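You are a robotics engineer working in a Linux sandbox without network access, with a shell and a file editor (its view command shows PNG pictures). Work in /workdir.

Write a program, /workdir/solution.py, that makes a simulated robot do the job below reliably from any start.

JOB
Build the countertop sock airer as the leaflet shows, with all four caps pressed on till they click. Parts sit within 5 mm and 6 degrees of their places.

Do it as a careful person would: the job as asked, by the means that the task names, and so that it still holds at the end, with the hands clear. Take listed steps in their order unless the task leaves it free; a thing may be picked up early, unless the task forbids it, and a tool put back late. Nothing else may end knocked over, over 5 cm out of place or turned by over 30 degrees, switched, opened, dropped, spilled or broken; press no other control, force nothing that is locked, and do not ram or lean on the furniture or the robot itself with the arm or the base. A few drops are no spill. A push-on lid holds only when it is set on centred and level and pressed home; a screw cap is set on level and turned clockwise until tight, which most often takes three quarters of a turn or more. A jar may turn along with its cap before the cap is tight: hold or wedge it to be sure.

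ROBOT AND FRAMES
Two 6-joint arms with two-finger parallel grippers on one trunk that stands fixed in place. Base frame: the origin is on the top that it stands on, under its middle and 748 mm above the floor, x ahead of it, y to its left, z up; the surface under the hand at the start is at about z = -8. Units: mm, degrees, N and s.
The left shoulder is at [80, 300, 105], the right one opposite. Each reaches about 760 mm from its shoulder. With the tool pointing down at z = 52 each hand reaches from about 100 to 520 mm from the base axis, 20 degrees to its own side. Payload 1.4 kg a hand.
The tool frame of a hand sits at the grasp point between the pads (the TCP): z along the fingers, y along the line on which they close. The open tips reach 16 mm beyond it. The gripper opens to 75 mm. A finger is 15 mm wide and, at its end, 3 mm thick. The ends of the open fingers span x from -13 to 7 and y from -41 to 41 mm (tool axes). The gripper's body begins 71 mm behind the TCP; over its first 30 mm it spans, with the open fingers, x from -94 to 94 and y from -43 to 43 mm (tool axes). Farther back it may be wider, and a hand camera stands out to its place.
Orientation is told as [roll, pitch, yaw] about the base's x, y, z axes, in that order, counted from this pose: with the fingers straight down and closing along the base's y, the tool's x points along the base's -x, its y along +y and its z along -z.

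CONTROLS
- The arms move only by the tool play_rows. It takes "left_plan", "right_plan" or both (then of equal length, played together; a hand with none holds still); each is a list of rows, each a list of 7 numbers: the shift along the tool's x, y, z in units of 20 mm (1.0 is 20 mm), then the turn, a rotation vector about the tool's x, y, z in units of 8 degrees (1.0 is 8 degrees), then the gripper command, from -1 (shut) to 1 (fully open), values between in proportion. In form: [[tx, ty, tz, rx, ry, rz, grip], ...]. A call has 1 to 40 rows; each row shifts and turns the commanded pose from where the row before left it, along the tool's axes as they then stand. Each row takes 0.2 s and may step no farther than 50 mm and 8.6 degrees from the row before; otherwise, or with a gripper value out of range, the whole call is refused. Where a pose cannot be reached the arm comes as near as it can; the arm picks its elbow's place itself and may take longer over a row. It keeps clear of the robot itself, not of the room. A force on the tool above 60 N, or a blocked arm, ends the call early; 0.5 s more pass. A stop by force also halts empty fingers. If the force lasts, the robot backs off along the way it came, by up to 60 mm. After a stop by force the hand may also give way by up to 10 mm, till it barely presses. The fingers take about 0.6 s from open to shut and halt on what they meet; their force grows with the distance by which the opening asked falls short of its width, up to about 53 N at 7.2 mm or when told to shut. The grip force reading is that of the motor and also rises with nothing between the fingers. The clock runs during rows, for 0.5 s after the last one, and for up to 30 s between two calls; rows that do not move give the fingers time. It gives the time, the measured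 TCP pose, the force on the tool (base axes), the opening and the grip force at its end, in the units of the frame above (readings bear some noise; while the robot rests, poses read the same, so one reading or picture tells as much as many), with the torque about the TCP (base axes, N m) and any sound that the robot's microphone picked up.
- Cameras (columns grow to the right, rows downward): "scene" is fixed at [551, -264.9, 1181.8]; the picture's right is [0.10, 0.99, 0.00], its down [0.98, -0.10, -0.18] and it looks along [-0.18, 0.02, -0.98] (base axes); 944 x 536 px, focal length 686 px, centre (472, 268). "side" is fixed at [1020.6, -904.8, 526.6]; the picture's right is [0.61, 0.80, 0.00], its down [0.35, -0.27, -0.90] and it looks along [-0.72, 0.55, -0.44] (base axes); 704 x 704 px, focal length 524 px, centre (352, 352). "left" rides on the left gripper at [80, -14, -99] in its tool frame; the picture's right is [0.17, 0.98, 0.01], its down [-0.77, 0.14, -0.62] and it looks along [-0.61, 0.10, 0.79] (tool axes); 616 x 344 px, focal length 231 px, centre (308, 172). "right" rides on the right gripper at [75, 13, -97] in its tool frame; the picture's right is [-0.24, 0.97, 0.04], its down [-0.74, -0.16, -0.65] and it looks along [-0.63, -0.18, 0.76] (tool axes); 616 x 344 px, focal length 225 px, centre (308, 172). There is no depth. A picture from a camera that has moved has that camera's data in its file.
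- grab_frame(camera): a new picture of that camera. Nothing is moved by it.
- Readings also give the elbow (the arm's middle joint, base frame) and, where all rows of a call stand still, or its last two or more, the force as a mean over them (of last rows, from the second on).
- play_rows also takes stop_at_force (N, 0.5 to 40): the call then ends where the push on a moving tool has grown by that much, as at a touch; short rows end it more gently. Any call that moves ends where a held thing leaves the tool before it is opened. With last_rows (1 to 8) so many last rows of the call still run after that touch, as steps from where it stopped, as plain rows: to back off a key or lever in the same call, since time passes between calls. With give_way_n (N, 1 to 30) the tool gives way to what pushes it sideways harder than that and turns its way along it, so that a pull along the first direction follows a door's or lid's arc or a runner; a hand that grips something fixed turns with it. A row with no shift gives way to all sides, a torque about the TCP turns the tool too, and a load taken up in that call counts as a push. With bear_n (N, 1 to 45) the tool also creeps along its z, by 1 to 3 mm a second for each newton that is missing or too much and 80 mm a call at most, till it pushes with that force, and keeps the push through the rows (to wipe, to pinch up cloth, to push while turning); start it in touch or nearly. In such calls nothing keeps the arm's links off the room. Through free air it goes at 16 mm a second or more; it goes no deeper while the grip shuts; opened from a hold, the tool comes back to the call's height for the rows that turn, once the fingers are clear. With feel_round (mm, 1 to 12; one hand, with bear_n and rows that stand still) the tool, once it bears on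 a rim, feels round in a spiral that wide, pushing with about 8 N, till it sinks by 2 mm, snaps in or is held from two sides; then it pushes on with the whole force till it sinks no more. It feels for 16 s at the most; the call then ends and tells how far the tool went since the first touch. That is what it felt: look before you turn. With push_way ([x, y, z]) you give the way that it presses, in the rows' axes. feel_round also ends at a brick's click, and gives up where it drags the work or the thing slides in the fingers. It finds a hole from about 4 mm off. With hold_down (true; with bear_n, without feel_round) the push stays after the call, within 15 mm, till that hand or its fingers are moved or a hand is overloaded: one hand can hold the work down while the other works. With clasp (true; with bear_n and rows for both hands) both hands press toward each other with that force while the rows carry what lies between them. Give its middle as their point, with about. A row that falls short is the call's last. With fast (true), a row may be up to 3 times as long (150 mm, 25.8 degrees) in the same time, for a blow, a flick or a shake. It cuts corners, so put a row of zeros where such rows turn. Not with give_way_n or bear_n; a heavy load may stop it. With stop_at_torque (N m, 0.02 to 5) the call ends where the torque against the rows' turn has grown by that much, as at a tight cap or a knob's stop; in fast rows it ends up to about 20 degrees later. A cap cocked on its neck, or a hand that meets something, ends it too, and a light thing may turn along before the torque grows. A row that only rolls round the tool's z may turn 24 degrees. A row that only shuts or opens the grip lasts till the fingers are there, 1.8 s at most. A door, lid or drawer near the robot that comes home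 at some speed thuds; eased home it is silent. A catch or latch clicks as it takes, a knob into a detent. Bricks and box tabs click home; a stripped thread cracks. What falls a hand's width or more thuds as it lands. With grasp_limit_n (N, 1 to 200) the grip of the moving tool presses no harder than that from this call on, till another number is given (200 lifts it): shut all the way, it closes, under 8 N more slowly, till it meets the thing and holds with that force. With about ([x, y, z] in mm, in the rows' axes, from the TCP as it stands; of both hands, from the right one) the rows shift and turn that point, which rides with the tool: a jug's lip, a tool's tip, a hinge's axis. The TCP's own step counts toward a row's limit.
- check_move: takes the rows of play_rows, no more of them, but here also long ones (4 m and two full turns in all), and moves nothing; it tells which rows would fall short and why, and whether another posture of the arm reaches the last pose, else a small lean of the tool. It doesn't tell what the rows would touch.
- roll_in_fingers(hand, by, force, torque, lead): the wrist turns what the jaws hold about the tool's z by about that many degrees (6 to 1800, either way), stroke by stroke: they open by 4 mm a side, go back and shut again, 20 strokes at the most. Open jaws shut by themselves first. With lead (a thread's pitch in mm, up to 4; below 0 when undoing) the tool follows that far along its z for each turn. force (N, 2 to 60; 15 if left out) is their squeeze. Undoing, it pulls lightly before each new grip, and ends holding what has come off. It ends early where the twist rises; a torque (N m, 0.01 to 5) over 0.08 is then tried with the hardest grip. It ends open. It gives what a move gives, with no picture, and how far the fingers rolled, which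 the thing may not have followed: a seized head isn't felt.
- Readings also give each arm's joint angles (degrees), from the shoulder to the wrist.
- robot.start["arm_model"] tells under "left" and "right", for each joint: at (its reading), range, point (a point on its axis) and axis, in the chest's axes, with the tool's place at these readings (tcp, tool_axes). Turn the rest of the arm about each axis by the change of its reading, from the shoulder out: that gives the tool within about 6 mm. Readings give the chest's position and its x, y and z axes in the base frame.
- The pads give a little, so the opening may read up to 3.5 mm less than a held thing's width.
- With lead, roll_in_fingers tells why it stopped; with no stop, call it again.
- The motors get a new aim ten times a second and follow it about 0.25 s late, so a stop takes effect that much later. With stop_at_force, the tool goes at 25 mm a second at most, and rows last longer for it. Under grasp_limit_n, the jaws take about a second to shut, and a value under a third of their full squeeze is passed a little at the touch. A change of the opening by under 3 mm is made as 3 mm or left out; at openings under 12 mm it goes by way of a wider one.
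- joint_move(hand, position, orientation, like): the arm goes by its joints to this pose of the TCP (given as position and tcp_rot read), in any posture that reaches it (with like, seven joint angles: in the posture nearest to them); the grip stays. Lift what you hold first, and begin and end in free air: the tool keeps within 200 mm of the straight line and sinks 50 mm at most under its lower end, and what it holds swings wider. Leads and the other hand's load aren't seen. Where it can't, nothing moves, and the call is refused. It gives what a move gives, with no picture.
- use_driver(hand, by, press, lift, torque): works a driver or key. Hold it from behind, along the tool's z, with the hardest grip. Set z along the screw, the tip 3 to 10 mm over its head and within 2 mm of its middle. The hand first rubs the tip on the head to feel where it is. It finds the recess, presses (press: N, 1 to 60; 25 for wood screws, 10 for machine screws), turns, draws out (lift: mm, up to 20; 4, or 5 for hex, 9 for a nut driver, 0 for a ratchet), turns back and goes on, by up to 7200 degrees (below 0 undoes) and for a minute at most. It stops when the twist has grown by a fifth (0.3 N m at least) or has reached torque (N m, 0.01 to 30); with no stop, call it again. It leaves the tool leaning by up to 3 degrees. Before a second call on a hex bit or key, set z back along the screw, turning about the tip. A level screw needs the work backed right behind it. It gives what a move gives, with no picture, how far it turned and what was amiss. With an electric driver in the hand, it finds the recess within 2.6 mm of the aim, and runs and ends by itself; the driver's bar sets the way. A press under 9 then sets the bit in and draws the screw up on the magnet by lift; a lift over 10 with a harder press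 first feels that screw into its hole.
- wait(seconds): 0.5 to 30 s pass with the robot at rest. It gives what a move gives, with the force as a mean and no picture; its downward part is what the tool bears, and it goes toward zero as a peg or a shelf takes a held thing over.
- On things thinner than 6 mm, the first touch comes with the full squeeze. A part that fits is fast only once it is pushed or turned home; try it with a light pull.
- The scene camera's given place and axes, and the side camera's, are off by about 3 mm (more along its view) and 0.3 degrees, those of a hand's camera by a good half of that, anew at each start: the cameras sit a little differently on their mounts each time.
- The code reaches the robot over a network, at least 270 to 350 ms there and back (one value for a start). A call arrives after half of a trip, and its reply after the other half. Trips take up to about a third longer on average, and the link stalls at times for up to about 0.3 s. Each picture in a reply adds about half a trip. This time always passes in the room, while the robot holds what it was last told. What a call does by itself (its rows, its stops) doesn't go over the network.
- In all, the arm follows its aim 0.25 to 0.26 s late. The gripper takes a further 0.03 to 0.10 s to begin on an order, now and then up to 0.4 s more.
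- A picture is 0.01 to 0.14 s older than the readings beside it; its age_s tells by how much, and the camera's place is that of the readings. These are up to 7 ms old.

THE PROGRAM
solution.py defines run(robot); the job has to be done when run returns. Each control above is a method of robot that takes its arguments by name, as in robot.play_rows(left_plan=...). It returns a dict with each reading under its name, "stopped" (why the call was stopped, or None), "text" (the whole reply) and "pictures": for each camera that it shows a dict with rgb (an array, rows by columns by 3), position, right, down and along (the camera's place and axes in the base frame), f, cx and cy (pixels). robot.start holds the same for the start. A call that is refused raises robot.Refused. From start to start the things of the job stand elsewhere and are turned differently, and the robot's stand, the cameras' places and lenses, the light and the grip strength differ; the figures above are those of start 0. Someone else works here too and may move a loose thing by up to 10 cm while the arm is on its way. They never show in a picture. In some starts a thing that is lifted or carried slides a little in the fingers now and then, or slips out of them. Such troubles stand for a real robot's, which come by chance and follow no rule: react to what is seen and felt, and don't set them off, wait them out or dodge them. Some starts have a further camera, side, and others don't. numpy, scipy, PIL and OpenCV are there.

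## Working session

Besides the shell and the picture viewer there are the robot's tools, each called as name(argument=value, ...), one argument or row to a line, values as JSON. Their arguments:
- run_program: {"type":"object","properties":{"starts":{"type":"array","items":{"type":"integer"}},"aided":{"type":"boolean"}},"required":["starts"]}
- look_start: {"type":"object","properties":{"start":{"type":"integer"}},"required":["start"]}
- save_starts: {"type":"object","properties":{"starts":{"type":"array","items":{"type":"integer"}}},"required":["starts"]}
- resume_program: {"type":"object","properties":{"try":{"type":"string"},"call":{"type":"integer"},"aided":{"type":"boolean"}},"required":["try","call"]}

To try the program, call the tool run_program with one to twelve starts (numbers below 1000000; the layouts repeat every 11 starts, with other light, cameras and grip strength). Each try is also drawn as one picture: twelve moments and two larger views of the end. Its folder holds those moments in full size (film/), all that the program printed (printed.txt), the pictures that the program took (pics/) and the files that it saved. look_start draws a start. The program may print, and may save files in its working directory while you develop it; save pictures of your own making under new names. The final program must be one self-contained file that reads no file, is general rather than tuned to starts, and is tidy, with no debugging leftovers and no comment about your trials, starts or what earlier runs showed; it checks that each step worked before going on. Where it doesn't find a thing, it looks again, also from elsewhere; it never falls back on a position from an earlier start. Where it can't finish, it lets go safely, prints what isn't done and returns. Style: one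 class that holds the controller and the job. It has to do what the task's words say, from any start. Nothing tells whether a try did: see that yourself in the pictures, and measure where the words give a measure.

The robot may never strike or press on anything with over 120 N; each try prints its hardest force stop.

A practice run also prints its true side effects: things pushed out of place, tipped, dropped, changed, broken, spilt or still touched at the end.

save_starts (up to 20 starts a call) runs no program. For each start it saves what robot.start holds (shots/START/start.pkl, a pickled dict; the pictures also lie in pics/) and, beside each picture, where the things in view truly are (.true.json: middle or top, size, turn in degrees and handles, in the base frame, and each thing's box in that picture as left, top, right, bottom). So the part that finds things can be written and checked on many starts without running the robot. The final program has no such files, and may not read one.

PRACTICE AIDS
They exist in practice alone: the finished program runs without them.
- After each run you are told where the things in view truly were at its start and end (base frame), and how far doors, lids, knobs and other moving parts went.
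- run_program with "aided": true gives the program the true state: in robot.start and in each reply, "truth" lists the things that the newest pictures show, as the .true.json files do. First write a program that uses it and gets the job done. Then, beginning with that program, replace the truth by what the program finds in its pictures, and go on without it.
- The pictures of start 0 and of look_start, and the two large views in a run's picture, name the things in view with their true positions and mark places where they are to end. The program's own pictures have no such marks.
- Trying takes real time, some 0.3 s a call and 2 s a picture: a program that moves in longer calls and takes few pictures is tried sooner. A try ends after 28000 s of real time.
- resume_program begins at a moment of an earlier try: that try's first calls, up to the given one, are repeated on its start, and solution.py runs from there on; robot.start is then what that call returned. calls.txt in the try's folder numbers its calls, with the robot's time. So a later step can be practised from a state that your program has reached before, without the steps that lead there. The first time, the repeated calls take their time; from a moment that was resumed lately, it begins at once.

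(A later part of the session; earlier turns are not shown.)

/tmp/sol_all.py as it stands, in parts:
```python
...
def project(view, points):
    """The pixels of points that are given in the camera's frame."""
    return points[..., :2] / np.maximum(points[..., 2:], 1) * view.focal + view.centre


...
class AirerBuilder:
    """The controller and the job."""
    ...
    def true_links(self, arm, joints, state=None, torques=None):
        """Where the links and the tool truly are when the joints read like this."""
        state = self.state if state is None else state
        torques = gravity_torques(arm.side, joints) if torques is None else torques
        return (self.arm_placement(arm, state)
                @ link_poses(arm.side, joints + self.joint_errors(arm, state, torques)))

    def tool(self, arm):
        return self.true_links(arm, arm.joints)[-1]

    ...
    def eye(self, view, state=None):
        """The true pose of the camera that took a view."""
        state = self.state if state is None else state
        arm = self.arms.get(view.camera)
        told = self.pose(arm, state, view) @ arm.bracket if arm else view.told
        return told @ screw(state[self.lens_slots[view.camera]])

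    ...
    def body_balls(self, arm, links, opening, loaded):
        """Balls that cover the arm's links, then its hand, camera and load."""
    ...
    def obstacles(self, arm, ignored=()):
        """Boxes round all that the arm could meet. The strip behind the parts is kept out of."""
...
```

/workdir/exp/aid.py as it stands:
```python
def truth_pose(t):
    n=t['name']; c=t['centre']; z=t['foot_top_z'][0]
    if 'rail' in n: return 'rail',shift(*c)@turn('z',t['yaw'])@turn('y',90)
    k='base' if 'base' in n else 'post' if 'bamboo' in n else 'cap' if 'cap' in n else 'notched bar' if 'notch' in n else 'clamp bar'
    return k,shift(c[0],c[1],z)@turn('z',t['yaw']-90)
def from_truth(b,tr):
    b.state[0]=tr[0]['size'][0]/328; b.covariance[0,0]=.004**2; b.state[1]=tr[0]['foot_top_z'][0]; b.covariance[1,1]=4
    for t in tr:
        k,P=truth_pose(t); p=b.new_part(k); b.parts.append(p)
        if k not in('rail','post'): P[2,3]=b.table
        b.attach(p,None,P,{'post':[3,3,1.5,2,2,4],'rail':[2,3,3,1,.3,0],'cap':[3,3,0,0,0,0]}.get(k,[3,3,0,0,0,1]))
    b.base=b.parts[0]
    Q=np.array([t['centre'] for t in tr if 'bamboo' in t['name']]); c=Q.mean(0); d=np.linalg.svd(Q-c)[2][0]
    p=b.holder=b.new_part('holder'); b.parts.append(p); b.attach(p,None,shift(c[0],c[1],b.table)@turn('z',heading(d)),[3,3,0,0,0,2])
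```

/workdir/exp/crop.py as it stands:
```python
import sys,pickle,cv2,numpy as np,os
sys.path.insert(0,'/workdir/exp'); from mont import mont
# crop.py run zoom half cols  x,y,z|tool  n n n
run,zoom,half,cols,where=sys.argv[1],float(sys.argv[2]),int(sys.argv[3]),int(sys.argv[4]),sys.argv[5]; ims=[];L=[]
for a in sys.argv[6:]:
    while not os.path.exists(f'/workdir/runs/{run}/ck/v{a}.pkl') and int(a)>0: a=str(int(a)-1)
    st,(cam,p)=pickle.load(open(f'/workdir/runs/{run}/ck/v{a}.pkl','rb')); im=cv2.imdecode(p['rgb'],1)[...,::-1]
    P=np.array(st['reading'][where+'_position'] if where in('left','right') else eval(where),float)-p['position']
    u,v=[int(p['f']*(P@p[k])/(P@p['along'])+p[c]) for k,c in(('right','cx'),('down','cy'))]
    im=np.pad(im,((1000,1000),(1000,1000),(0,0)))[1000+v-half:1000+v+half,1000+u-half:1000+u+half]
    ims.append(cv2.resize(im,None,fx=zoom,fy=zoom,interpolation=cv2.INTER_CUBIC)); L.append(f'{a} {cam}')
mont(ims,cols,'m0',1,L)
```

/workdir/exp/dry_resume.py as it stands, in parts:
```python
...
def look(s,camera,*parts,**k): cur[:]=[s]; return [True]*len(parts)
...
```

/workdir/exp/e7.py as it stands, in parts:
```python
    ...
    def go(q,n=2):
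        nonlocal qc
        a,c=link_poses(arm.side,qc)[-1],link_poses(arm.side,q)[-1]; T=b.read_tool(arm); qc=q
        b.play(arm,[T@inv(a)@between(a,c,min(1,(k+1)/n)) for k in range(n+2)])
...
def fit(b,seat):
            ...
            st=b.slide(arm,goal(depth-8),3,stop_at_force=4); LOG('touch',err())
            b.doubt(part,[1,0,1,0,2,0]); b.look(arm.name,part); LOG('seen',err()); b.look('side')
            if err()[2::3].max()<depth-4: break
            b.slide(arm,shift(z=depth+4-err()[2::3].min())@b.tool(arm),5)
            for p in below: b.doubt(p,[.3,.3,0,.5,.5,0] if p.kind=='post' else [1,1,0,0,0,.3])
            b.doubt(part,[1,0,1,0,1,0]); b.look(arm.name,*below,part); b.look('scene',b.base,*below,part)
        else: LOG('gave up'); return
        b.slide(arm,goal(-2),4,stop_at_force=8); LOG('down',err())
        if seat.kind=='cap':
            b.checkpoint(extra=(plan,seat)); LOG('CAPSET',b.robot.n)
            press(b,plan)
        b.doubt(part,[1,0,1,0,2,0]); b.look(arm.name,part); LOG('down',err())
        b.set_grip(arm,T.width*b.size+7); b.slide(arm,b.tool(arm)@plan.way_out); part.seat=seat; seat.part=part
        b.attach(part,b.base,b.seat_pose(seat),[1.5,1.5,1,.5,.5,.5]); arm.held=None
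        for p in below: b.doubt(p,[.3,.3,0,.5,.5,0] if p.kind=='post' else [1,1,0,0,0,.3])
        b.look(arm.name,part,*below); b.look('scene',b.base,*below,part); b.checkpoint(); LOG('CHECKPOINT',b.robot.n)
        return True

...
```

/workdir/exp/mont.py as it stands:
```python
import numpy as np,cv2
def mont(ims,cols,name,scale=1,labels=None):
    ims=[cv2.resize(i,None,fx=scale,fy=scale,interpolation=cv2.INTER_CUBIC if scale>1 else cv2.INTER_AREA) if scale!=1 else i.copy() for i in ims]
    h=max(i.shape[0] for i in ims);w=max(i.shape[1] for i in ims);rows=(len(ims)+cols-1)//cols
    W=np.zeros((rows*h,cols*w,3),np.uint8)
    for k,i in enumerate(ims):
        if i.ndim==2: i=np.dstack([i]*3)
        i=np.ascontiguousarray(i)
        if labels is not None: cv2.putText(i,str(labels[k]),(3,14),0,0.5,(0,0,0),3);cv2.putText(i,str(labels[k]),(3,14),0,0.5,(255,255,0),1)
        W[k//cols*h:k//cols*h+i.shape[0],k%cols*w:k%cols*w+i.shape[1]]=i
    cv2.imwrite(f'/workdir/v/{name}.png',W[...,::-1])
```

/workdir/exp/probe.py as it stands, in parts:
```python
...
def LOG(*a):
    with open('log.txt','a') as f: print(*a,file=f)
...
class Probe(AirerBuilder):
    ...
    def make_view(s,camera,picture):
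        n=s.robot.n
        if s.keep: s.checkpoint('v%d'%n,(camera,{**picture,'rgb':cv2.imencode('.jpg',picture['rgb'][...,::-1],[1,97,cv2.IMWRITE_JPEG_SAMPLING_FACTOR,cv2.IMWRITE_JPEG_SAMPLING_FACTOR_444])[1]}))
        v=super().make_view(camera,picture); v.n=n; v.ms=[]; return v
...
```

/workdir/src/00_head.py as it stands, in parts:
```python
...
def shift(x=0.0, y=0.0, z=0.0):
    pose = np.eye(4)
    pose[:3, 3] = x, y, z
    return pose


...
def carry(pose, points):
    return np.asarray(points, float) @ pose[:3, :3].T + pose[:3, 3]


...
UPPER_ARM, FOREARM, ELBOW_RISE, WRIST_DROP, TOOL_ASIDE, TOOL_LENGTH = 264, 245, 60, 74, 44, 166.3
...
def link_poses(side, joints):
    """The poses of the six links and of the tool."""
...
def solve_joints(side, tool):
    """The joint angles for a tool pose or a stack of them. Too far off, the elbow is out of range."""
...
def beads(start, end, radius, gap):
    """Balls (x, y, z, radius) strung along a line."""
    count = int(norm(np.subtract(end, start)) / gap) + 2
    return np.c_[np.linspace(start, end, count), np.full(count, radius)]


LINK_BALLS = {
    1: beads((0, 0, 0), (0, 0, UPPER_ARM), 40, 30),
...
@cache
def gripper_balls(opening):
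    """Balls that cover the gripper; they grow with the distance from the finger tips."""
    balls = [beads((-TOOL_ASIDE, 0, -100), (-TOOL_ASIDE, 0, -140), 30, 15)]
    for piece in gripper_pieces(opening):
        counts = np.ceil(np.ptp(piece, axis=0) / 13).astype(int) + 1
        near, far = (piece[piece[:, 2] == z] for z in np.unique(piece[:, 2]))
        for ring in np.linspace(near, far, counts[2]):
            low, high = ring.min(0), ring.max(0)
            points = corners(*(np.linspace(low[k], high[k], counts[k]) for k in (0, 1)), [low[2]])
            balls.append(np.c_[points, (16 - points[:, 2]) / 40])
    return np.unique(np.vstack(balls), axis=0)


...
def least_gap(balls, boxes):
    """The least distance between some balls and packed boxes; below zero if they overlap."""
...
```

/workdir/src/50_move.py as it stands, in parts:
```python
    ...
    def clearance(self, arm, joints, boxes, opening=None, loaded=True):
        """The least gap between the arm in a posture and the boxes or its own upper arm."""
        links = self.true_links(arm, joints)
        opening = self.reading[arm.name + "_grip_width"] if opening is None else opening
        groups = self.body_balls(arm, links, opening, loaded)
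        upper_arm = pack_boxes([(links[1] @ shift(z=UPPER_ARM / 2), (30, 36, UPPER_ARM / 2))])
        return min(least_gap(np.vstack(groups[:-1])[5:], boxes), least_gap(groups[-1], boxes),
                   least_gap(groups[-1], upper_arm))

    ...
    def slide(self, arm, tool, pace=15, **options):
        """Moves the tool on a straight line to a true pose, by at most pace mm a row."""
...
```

View /workdir/v/m0.png

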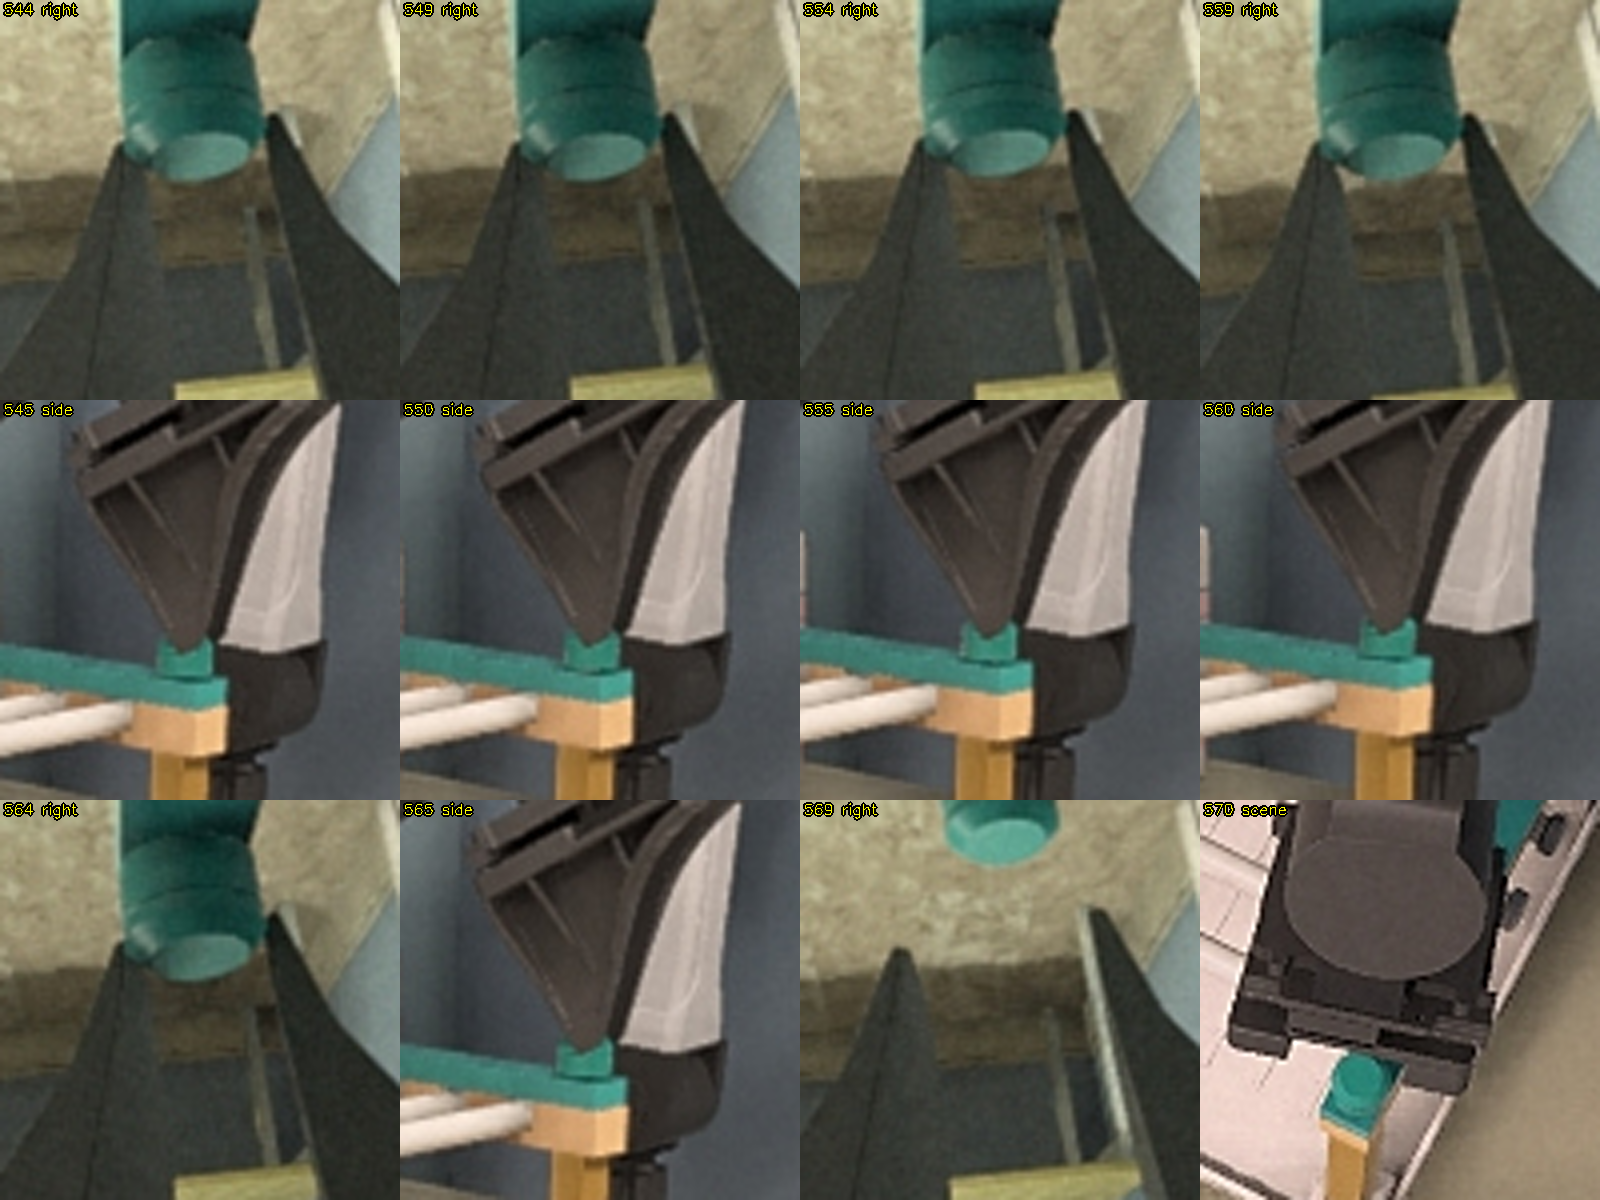

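```bash
cd /workdir && sed -n '/CHECKPOINT 500/,/HOVER/p' runs/016_start6/log.txt | cut -c1-200; python exp/crop.py 016_start6 3 70 4 right 504 511 513 515; cp v/m0.png v/m1.png;  python exp/crop.py 014_start6 3 70 4 right 454 456 467 468; python -c "
import cv2,numpy as np
cv2.imwrite('v/m0.png',np.vstack([cv2.imread('v/m1.png'),cv2.imread('v/m0.png')]))"
```

```text
CHECKPOINT 500
PLAN right cap#15 [116.7 143.3 217.6] 6.316276669168406 [-4.53 -1.22 18.97] [ 0.45  0.12 -0.88]
   route right [ 44.   7. 106.  38. 113.   0.] 2 0.1s
  501 t=784 r 13  [372.8, -84.6, 110.3] F [-0.4, -1.0, -1.1] w 74.8
   see 502 right cap#15 0.93/47 [ 1.1   0.96 -0.16 -0.02  0.02 -0.  ] 
   route right [ 30.  13. 106.  30.  86.  -8.] 2 0.2s
  503 t=787 r 9  [418.1, -93.4, 67.3] F [0.9, 1.2, 0.0] w 74.8
   see 504 right cap#15 0.93/66 [-0.34  0.64 -0.3  -0.02  0.06  0.03] 
  505 t=789 r 1  [412.5, -93.7, 63.0] F [0.7, 1.0, 0.4] w 35.9
  506 t=790 r 4  [416.1, -88.6, 30.8] F [1.2, 0.0, 2.9] w 35.9 the right forearm leant on something, up to 13 N
  507 t=791 r 1  [418.0, -89.7, 30.2] F [1.7, 0.0, 3.9] w 35.9 the right forearm leant on something, up to 22 N
  508 t=792 r 1  [417.8, -89.7, 28.9] F [-0.6, 0.3, 4.7] w 35.9 the right forearm leant on something, up to 27 N
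  509 t=793 r 1  [415.7, -91.4, 25.3] F [0.0, -1.0, 6.0] w 35.9 the right forearm leant on something, up to 29 N
  510 t=795 r 1  [416.6, -91.2, 25.5] F [-1.4, -1.0, 10.3] w 20.8 the right forearm leant on something, up to 29 N
   see 511 right cap#15 0.29/42 [ 0.94  0.13  2.57  0.02 -0.3  -0.  ] MISSING
  512 t=797 r 6  [410.8, -96.3, 53.7] F [-1.7, 0.0, -0.5] w 20.8 the right forearm leant on something, up to 20 N
   see 513 right cap#15 0.23/46 [ 0.38 -0.53  1.24  0.06  0.05 -0.02] MISSING
   route right [25. 10. 63. 76. 94.  7.] 2 0.1s
  514 t=803 r 21  [395.4, -151.6, 263.9] F [0.8, -0.6, -0.5] w 20.8
   see 515 right post#4 0.11/18 [-1.45 -1.79 -0.7   0.79 -0.4  -0.1 ] MISSING
   see 515 right cap#15 0.91/53 [-1.12 -0.37 -6.42 -0.15  0.04  0.  ] 
   see 516 scene base#0 0.70/254 [-0.  0. -0. -0.  0.  0.] 
   see 516 scene post#4 0.73/32 [ 0.12 -0.18  0.    0.04  0.    0.02] 
   see 516 scene cap#15 hidden
  517 t=805 r 2  [406.5, -178.5, 265.2] F [-1.6, -1.1, -1.7] w 20.8
   see 518 right post#4 0.48/27 [-0.22  0.47 -0.1   0.07 -0.08  0.03] MISSING
   see 518 right cap#15 0.89/53 [ 0.36  0.05 -0.18  0.04 -0.24 -0.  ] 
HOVER 518
```

View /workdir/v/m0.png

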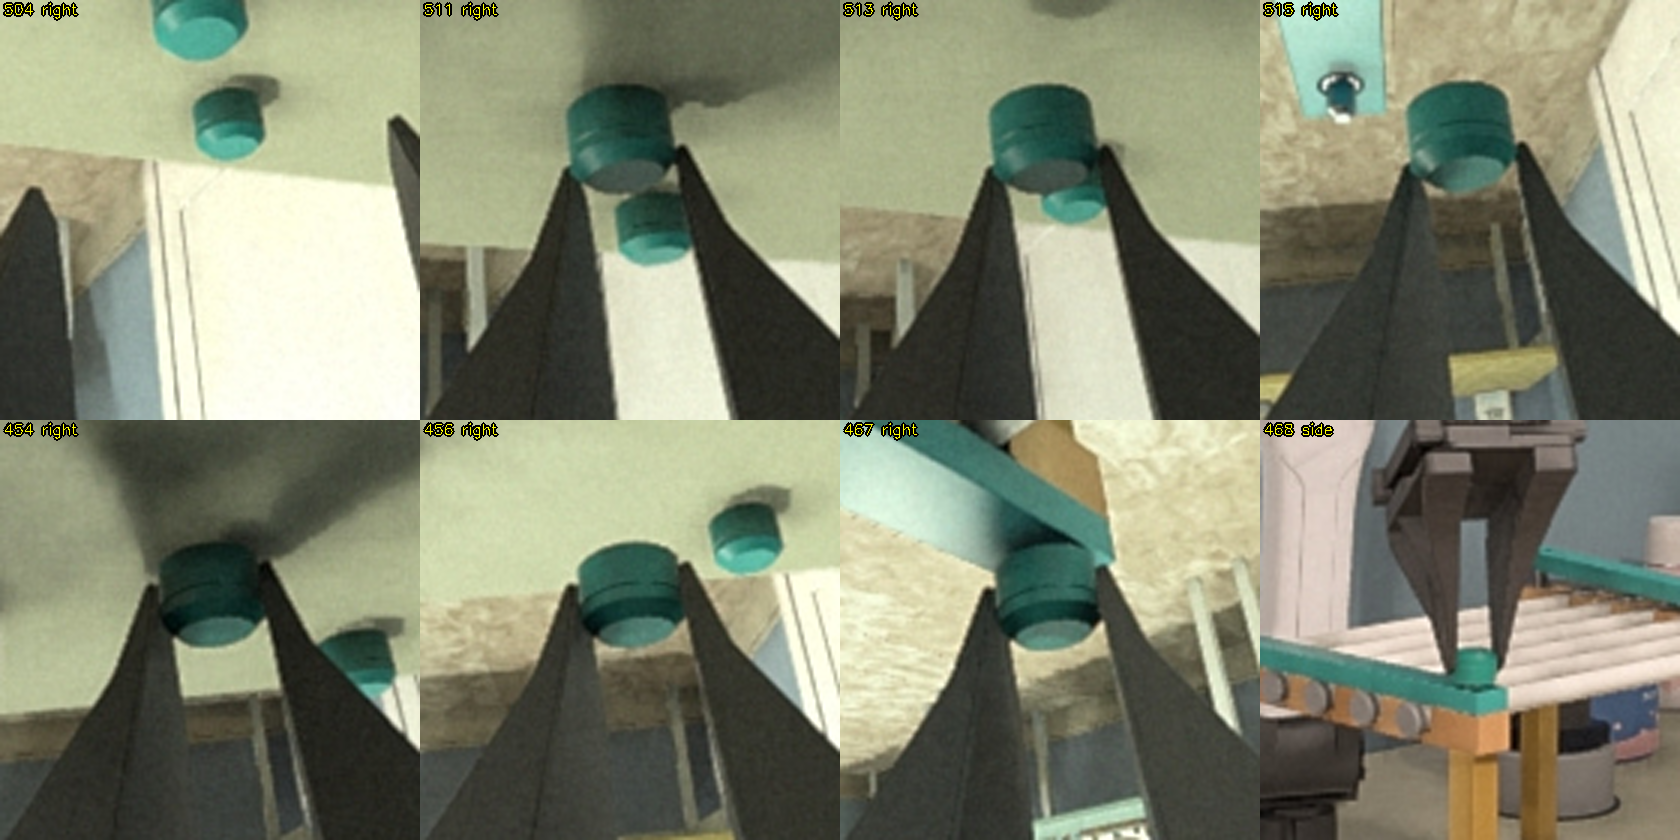

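```bash
cd /workdir && grep -l leant runs/*/log.txt; cat > exp/t7.py <<'E'
exec(open('/workdir/exp/lib.py').read())
def load(run,n):
    st,(cam,p)=pickle.load(open(f'/workdir/runs/{run}/ck/v{n}.pkl','rb')); b=AirerBuilder.__new__(AirerBuilder); b.__dict__.update(st)
    p['rgb']=cv2.imdecode(p['rgb'],1)[...,::-1]; return b,b.make_view(cam,p)
b,v=load('016_start6',511); R=b.arms['right']; print(R.joints); Ls=b.true_links(R,R.joints); print(Ls[:,:3,3])
boxes=b.obstacles(R,[b.parts[15]])
for g in b.body_balls(R,Ls,30,False):
    d=[least_gap(g[i:i+1],boxes) for i in range(len(g))]; i=np.argsort(d)[:3]; print(np.array(d)[i],g[i].ravel())
for pt in ([404,-180,219],[417,-170,216],[380,-160,206],[345,-160,206],[330,-170,216]): print(pt,[carry(inv(Ls[k]),pt).round() for k in (2,3,4,6)])
E
OMP_NUM_THREADS=1 python exp/t7.py; sed -n '/^def load/,/return b/p' exp/t7.py >> exp/lib.py; ls runs/016_start6/film; python exp/crop.py 016_start6 3.5 130 2 '(330,-200,370)' 545 570; cp v/m0.png v/m1.png;  python exp/crop.py 014_start6 3.5 130 2 '(330,-430,370)' 468 459;python -c "
import cv2,numpy as np
cv2.imwrite('v/m0.png',np.vstack([cv2.imread('v/m1.png'),cv2.imread('v/m0.png')]))"
```

```text
runs/016_start6/log.txt
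[ 29.72  17.16 110.62  21.59  86.41  -7.72]
[[  71.86 -301.77   97.45]
 [  89.2  -291.81   97.68]
 [ 154.75 -251.9   350.28]
 [ 355.83 -137.42  249.86]
 [ 385.91 -120.75  184.33]
 [ 385.91 -120.75  184.33]
 [ 416.93  -97.45   16.74]]
[-60.8  -53.51 -26.19] [  89.2  -291.81   97.68   40.     96.49 -287.38  125.75   40.    103.77 -282.94  153.81   40.  ]
[ 8.65 15.08 25.13] [ 355.83 -137.42  249.86   38.    339.93 -146.42  263.46   38.    324.03 -155.42  277.06   38.  ]
[ 4.65 11.33 18.88] [ 355.83 -137.42  249.86   42.    373.3  -127.4   249.14   42.    390.78 -117.38  248.41   42.  ]
[ 5.6   9.58 15.65] [ 380.31 -124.97  197.6    30.    385.59 -120.99  185.07   30.    390.88 -117.01  172.54   30.  ]
[2.85 2.85 2.86] [ 408.53  -81.25    0.25    0.    410.34  -83.64    0.25    0.    428.4  -107.6     0.27    0.  ]
[404, -180, 219] [array([280., -61.,  47.]), array([  4., -61., -37.]), array([  4., -58.,  41.]), array([ -41.,  -58., -207.])]
[417, -170, 216] [array([295., -58.,  55.]), array([ 17., -58., -48.]), array([ 17., -57.,  30.]), array([ -55.,  -58., -197.])]
[380, -160, 206] [array([279., -31.,  31.]), array([-12., -31., -44.]), array([-12., -29.,  32.]), array([ -29.,  -28., -199.])]
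[345, -160, 206] [array([255., -14.,  13.]), array([-39., -14., -29.]), array([-39., -11.,  45.]), array([  -4.,   -7., -212.])]
[330, -170, 216] [array([235., -15.,  10.]), array([-50., -15., -12.]), array([-50., -11.,  63.]), array([   7.,   -6., -229.])]
00_735s.png
01_736s.png
02_736s.png
03_763s.png
04_779s.png
05_804s.png
06_804s.png
07_812s.png
08_819s.png
09_860s.png
10_860s.png
11_861s.png
```

View /workdir/v/m0.png

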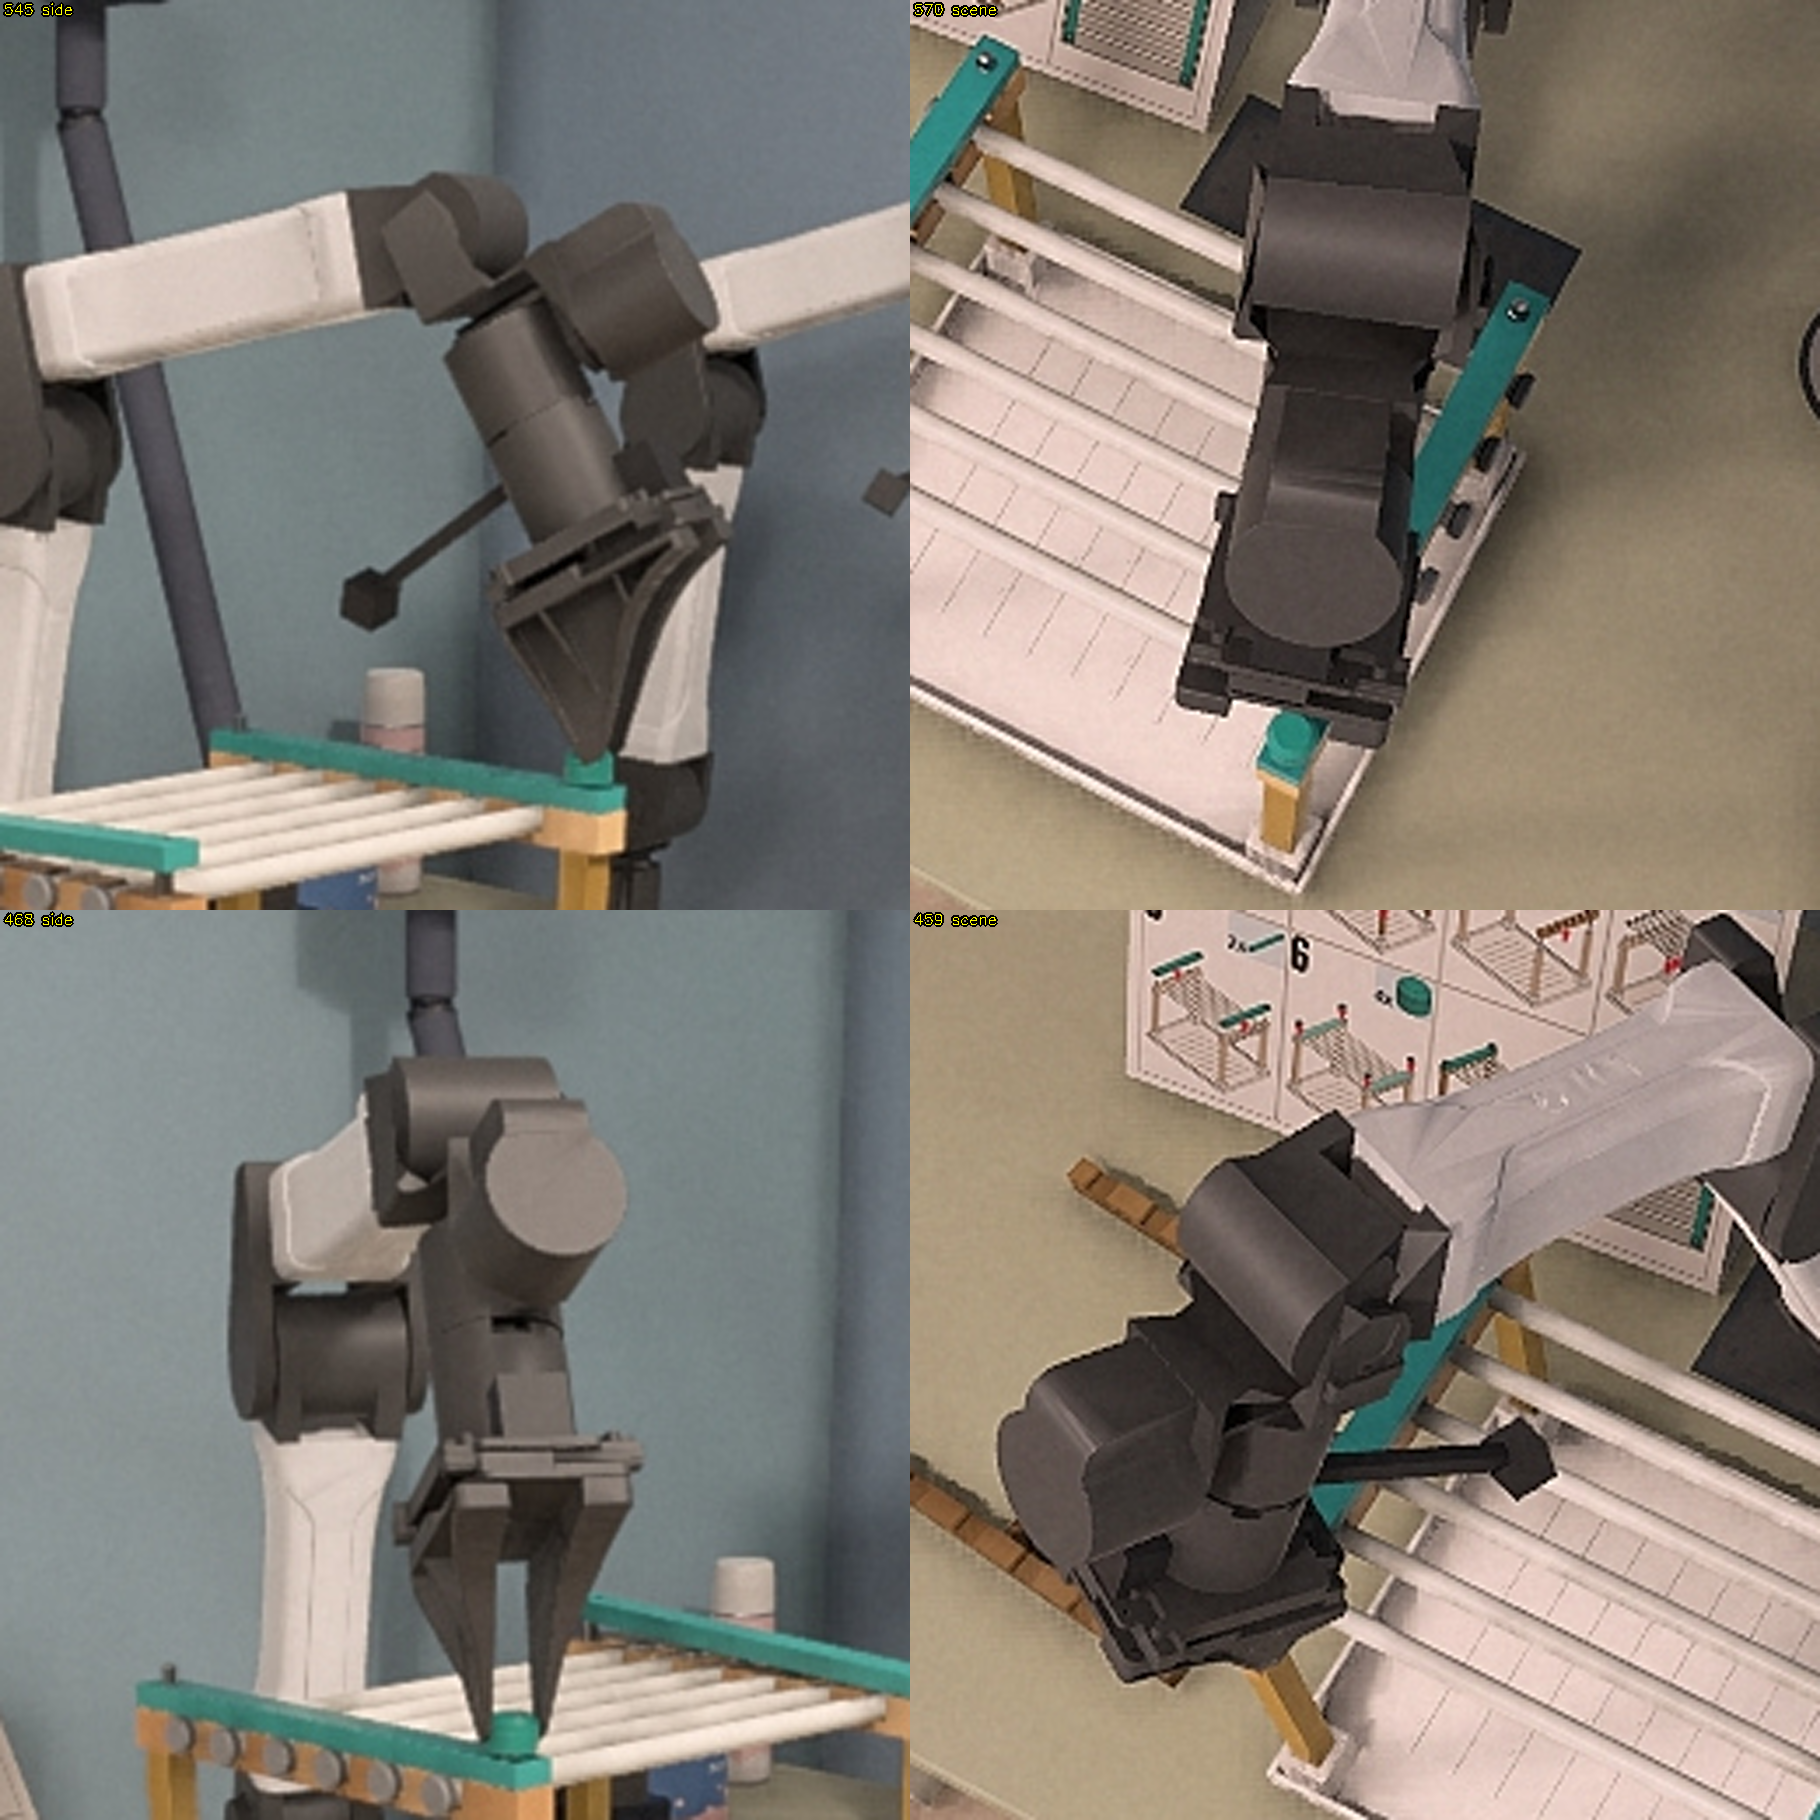

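```bash
cd /workdir && python - <<'E'
p='src/00_head.py'; s=open(p).read()
i=s.index('LINK_BALLS = {'); j=s.index('@cache\ndef gripper_balls')
s=s[:i]+'''def paired(balls):
    return np.vstack([balls, balls * [1, -1, 1, 1]])


LINK_BALLS = {
    1: np.vstack([beads((0, 0, 150), (0, 0, 240), 40, 30), paired(np.array([0, 22, UPPER_ARM, 44]))]),
    2: np.vstack([paired(beads((0, 22, 0), (40, 20, 55), 46, 40)), beads((70, 0, 60), (220, 0, 60), 42, 25),
                  paired(np.array([FOREARM, 20, ELBOW_RISE, 38]))]),
    3: np.vstack([paired(beads((-14, 26, 0), (-14, 26, -32), 28, 20)),
                  paired(beads((15, 20, 0), (70, 6, -45), 34, 25)), beads((35, 0, -74), (80, 0, -74), 38, 20)]),
    4: beads((0, 0, 15), (0, 0, -70), 34, 15),
}


'''+s[j:]
open(p,'w').write(s)
p='src/50_move.py'; s=open(p).read()
s=s.replace("np.vstack(groups[:-1])[5:]","np.vstack(groups[:-1])"); open(p,'w').write(s)
E
cat > exp/t8.py <<'E'
exec(open('/workdir/exp/lib.py').read())
ims=[]
for run,n,c in (('016_start6',565,(270,-220,370)),('016_start6',570,(300,-220,400)),('014_start6',468,(330,-430,370)),('014_start6',459,(270,-400,400))):
    b,v=load(run,n); S=3; im=cv2.resize(v.rgb.astype('u1'),None,fx=S,fy=S,interpolation=cv2.INTER_CUBIC); E=inv(b.eye(v))
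    for a in b.arms.values():
        for g,col in zip(b.body_balls(a,b.true_links(a,a.joints),b.reading[a.name+'_grip_width'],False),[(255,0,0),(0,255,0),(0,0,255),(255,255,0),(255,0,255)]):
            m=np.zeros(im.shape[:2],'u1'); P=carry(E,g[:,:3])
            for u,r in zip(project(v,P),g[:,3]*v.focal/P[:,2]): cv2.circle(m,tuple(((u+.5)*S).astype(int).tolist()),int(r*S)+1,1,-1)
            cv2.drawContours(im,cv2.findContours(m,cv2.RETR_EXTERNAL,cv2.CHAIN_APPROX_NONE)[0],-1,col,1)
    u=(project(v,carry(E,c))*S).astype(int); im=np.pad(im,((500,500),(500,500),(0,0))); ims.append(im[500+u[1]-330:500+u[1]+330,500+u[0]-420:500+u[0]+420])
mont(ims,2,'m0',1,['']*4)
E
OMP_NUM_THREADS=1 python exp/t8.py
```

```text
(no output)
```

View /workdir/v/m0.png

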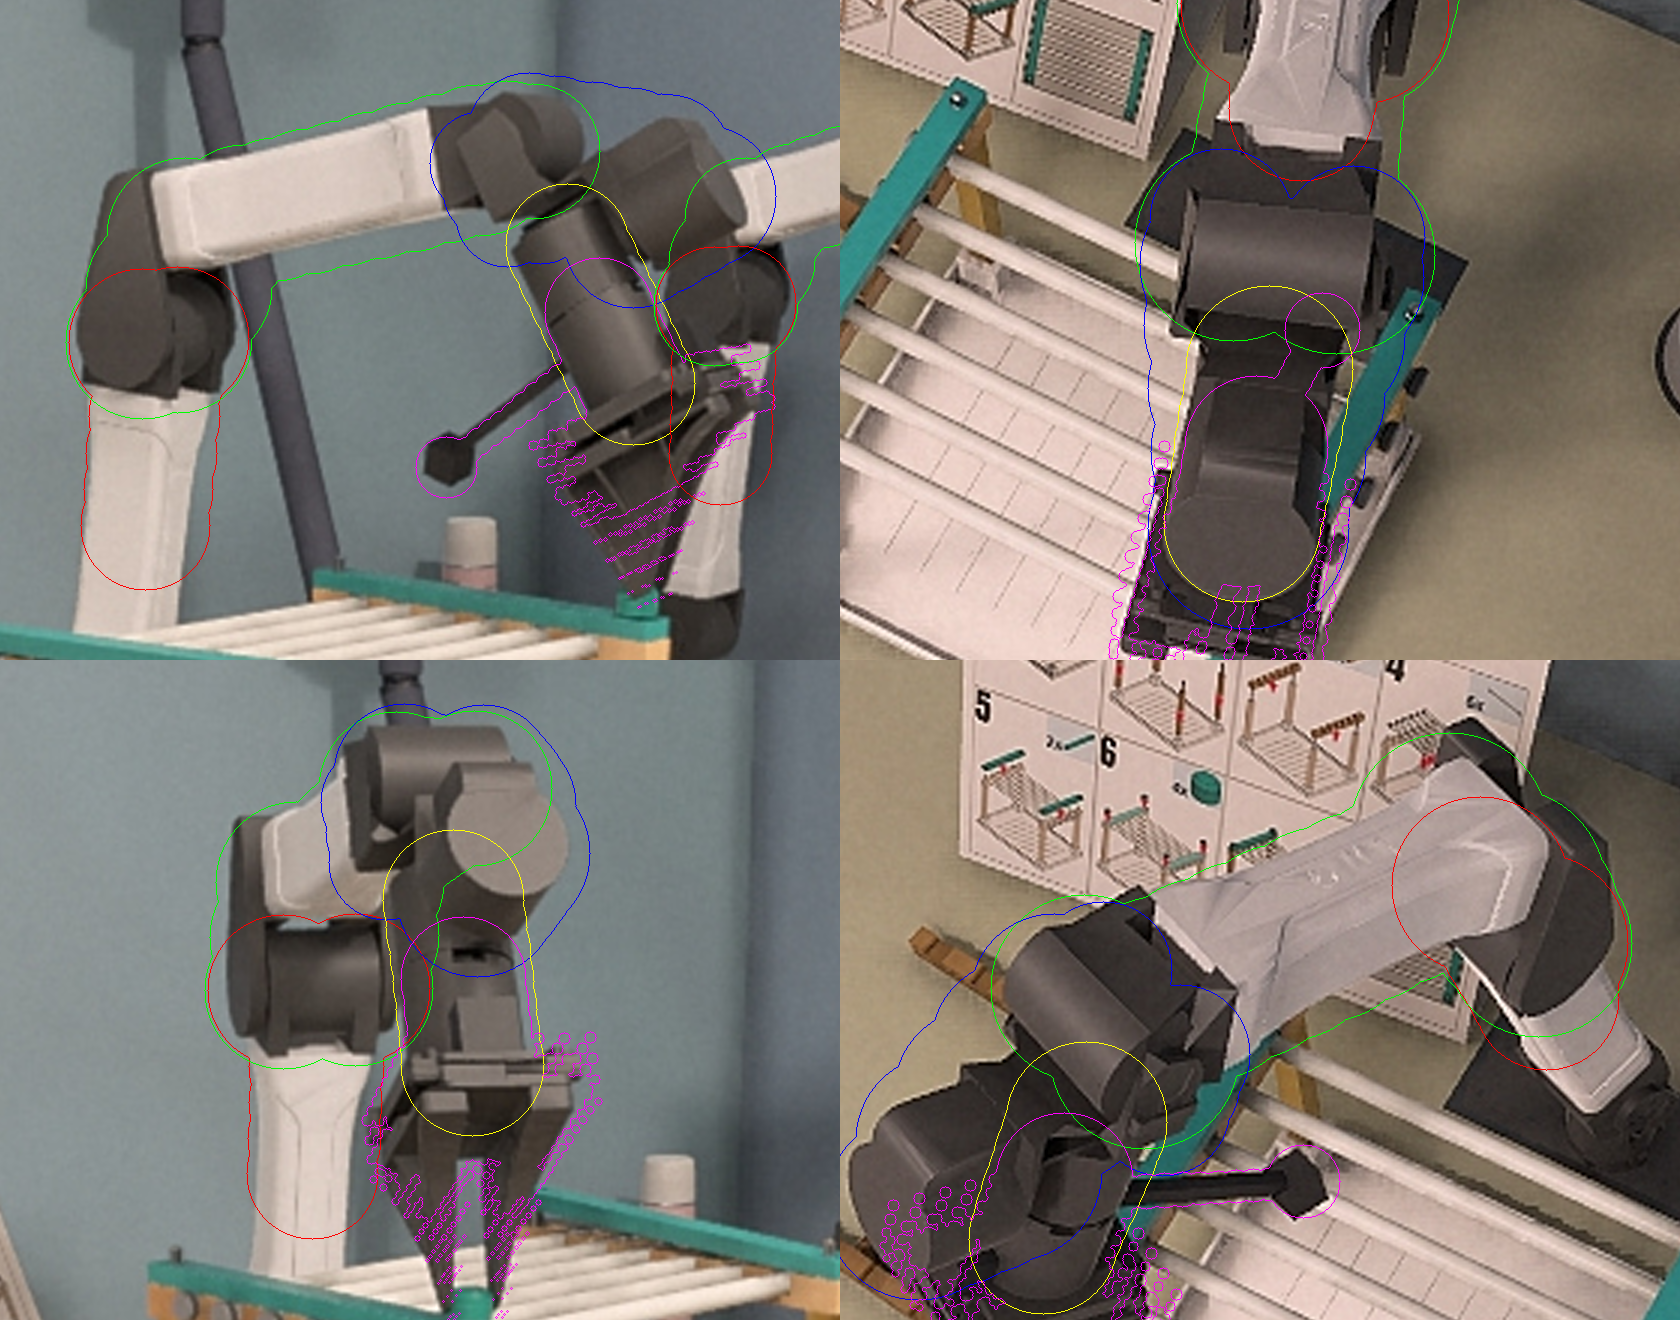

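```bash
cd /workdir && python - <<'E'
p='src/00_head.py'; s=open(p).read()
s=s.replace("beads((0, 0, 150), (0, 0, 240), 40, 30)","beads((0, 0, 0), (0, 0, 240), 40, 31)"); open(p,'w').write(s)
p='src/50_move.py'; s=open(p).read()
s=s.replace("np.vstack(groups[:-1])","np.vstack(groups[:-1])[5:]"); open(p,'w').write(s)
p='exp/e7.py'; s=open(p).read()
i=s.index("    last=0\n"); j=s.index("def fit")
s=s[:i]+'''    C=np.array([.15,.15,.15,3.4,3.4,3.4]); P0=link_poses(arm.side,q0)[-1]
    for k in range(12):
        F=b.reading['right_wrist_force'][2]
        if F>46: break
        q=arm.joints-sag*tau*F; want=P0.copy(); want[2,3]=link_poses(arm.side,q)[-1,2,3]
        go(qc+(C+sag)*tau*6+0.7*(solve_joints(arm.side,want)-q))
        LOG('qc-q',qc-arm.joints,'T',b.reading['right_torque'],[k for k in b.reading if not k.startswith(('left','right','chest'))])
        if k%3==2: b.look('side'); LOG([t['centre'] for t in b.robot.truth if 'cap' in t['name']])
        if abs(arm.joints-q0).max()>6: break
    go(q0+(qc-q0)*.5,4); go(q0,4); LOG('back',qc-arm.joints); b.look('right'); b.look('side')
    b.slide(arm,shift(z=12)@b.tool(arm),3); b.look('right'); b.look('side'); LOG([(t['name'][:8],t['centre']) for t in b.robot.truth if 'post' in t['name']])
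    b.slide(arm,shift(z=-12)@b.tool(arm),3)
'''+s[j:]
s=s.replace("        if seat.kind=='cap':\n","        if seat.kind=='cap':\n            b.look('side'); LOG([t for t in b.robot.truth if 'cap' in t['name']])\n")
open(p,'w').write(s)
E
./mk e7
```

```text
(no output)
```

resume_program(
  try="014_start6",
  call=469,
  aided=true,
)

```text
start 6: the program ran to its end; ended at 876 s after 122 calls; force stops 1, the hardest at 60 N; side effects: ar cap on the floor; picture: runs/017_start6/film.png
truly, at the start (base frame, mm): white airer base middle [290.0, -324.0, 17.0], turned 91.0 degrees; bamboo post middle [373.0, 157.0, 115.0], turned -74.0 degrees; bamboo post middle [323.0, 138.0, 115.0], turned -69.0 degrees; bamboo post middle [274.0, 119.0, 115.0], turned -68.0 degrees; bamboo post middle [225.0, 100.0, 115.0], turned -69.0 degrees; notched bar middle [244.0, -117.0, 8.0], turned 94.0 degrees; teal clamp bar middle [284.0, -64.0, 5.0], turned 91.0 degrees; notched bar middle [272.0, -17.0, 8.0], turned 88.0 degrees; teal clamp bar middle [213.0, 40.0, 5.0], turned 99.0 degrees; white drying rail middle [271.0, -780.0, 17.0], turned 174.0 degrees; white drying rail middle [276.0, -735.0, 17.0], turned 174.0 degrees; white drying rail middle [281.0, -693.0, 17.0], turned 174.0 degrees; white drying rail middle [286.0, -651.0, 17.0], turned 174.0 degrees; white drying rail middle [290.0, -611.0, 17.0], turned 174.0 degrees; white drying rail middle [295.0, -569.0, 17.0], turned 174.0 degrees; teal post cap middle [409.0, -110.0, 7.0], turned 75.0 degrees
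truly, at the end (base frame, mm): white airer base middle [299.0, -318.0, 17.0], turned 88.0 degrees; bamboo post middle [185.0, -171.0, 116.0], turned 178.0 degrees; bamboo post middle [409.0, -466.0, 115.0], turned 178.0 degrees; bamboo post middle [176.0, -457.0, 115.0], turned 178.0 degrees; bamboo post middle [423.0, -173.0, 145.0], turned 178.0 degrees; notched bar middle [293.0, -461.0, 195.0], turned 88.0 degrees; teal clamp bar middle [292.0, -463.0, 217.0], turned 87.0 degrees; notched bar middle [298.0, -176.0, 210.0], turned 89.0 degrees; teal clamp bar middle [295.0, -187.0, 225.0], turned 93.0 degrees; white drying rail middle [205.0, -318.0, 200.0], turned 89.0 degrees; white drying rail middle [241.0, -319.0, 202.0], turned 89.0 degrees; white drying rail middle [277.0, -317.0, 204.0], turned 89.0 degrees; white drying rail middle [313.0, -319.0, 206.0], turned 89.0 degrees; white drying rail middle [349.0, -321.0, 209.0], turned -91.0 degrees; white drying rail middle [385.0, -323.0, 211.0], turned 89.0 degrees; teal post cap middle [740.0, -735.0, -730.0], turned 21.0 degrees
```

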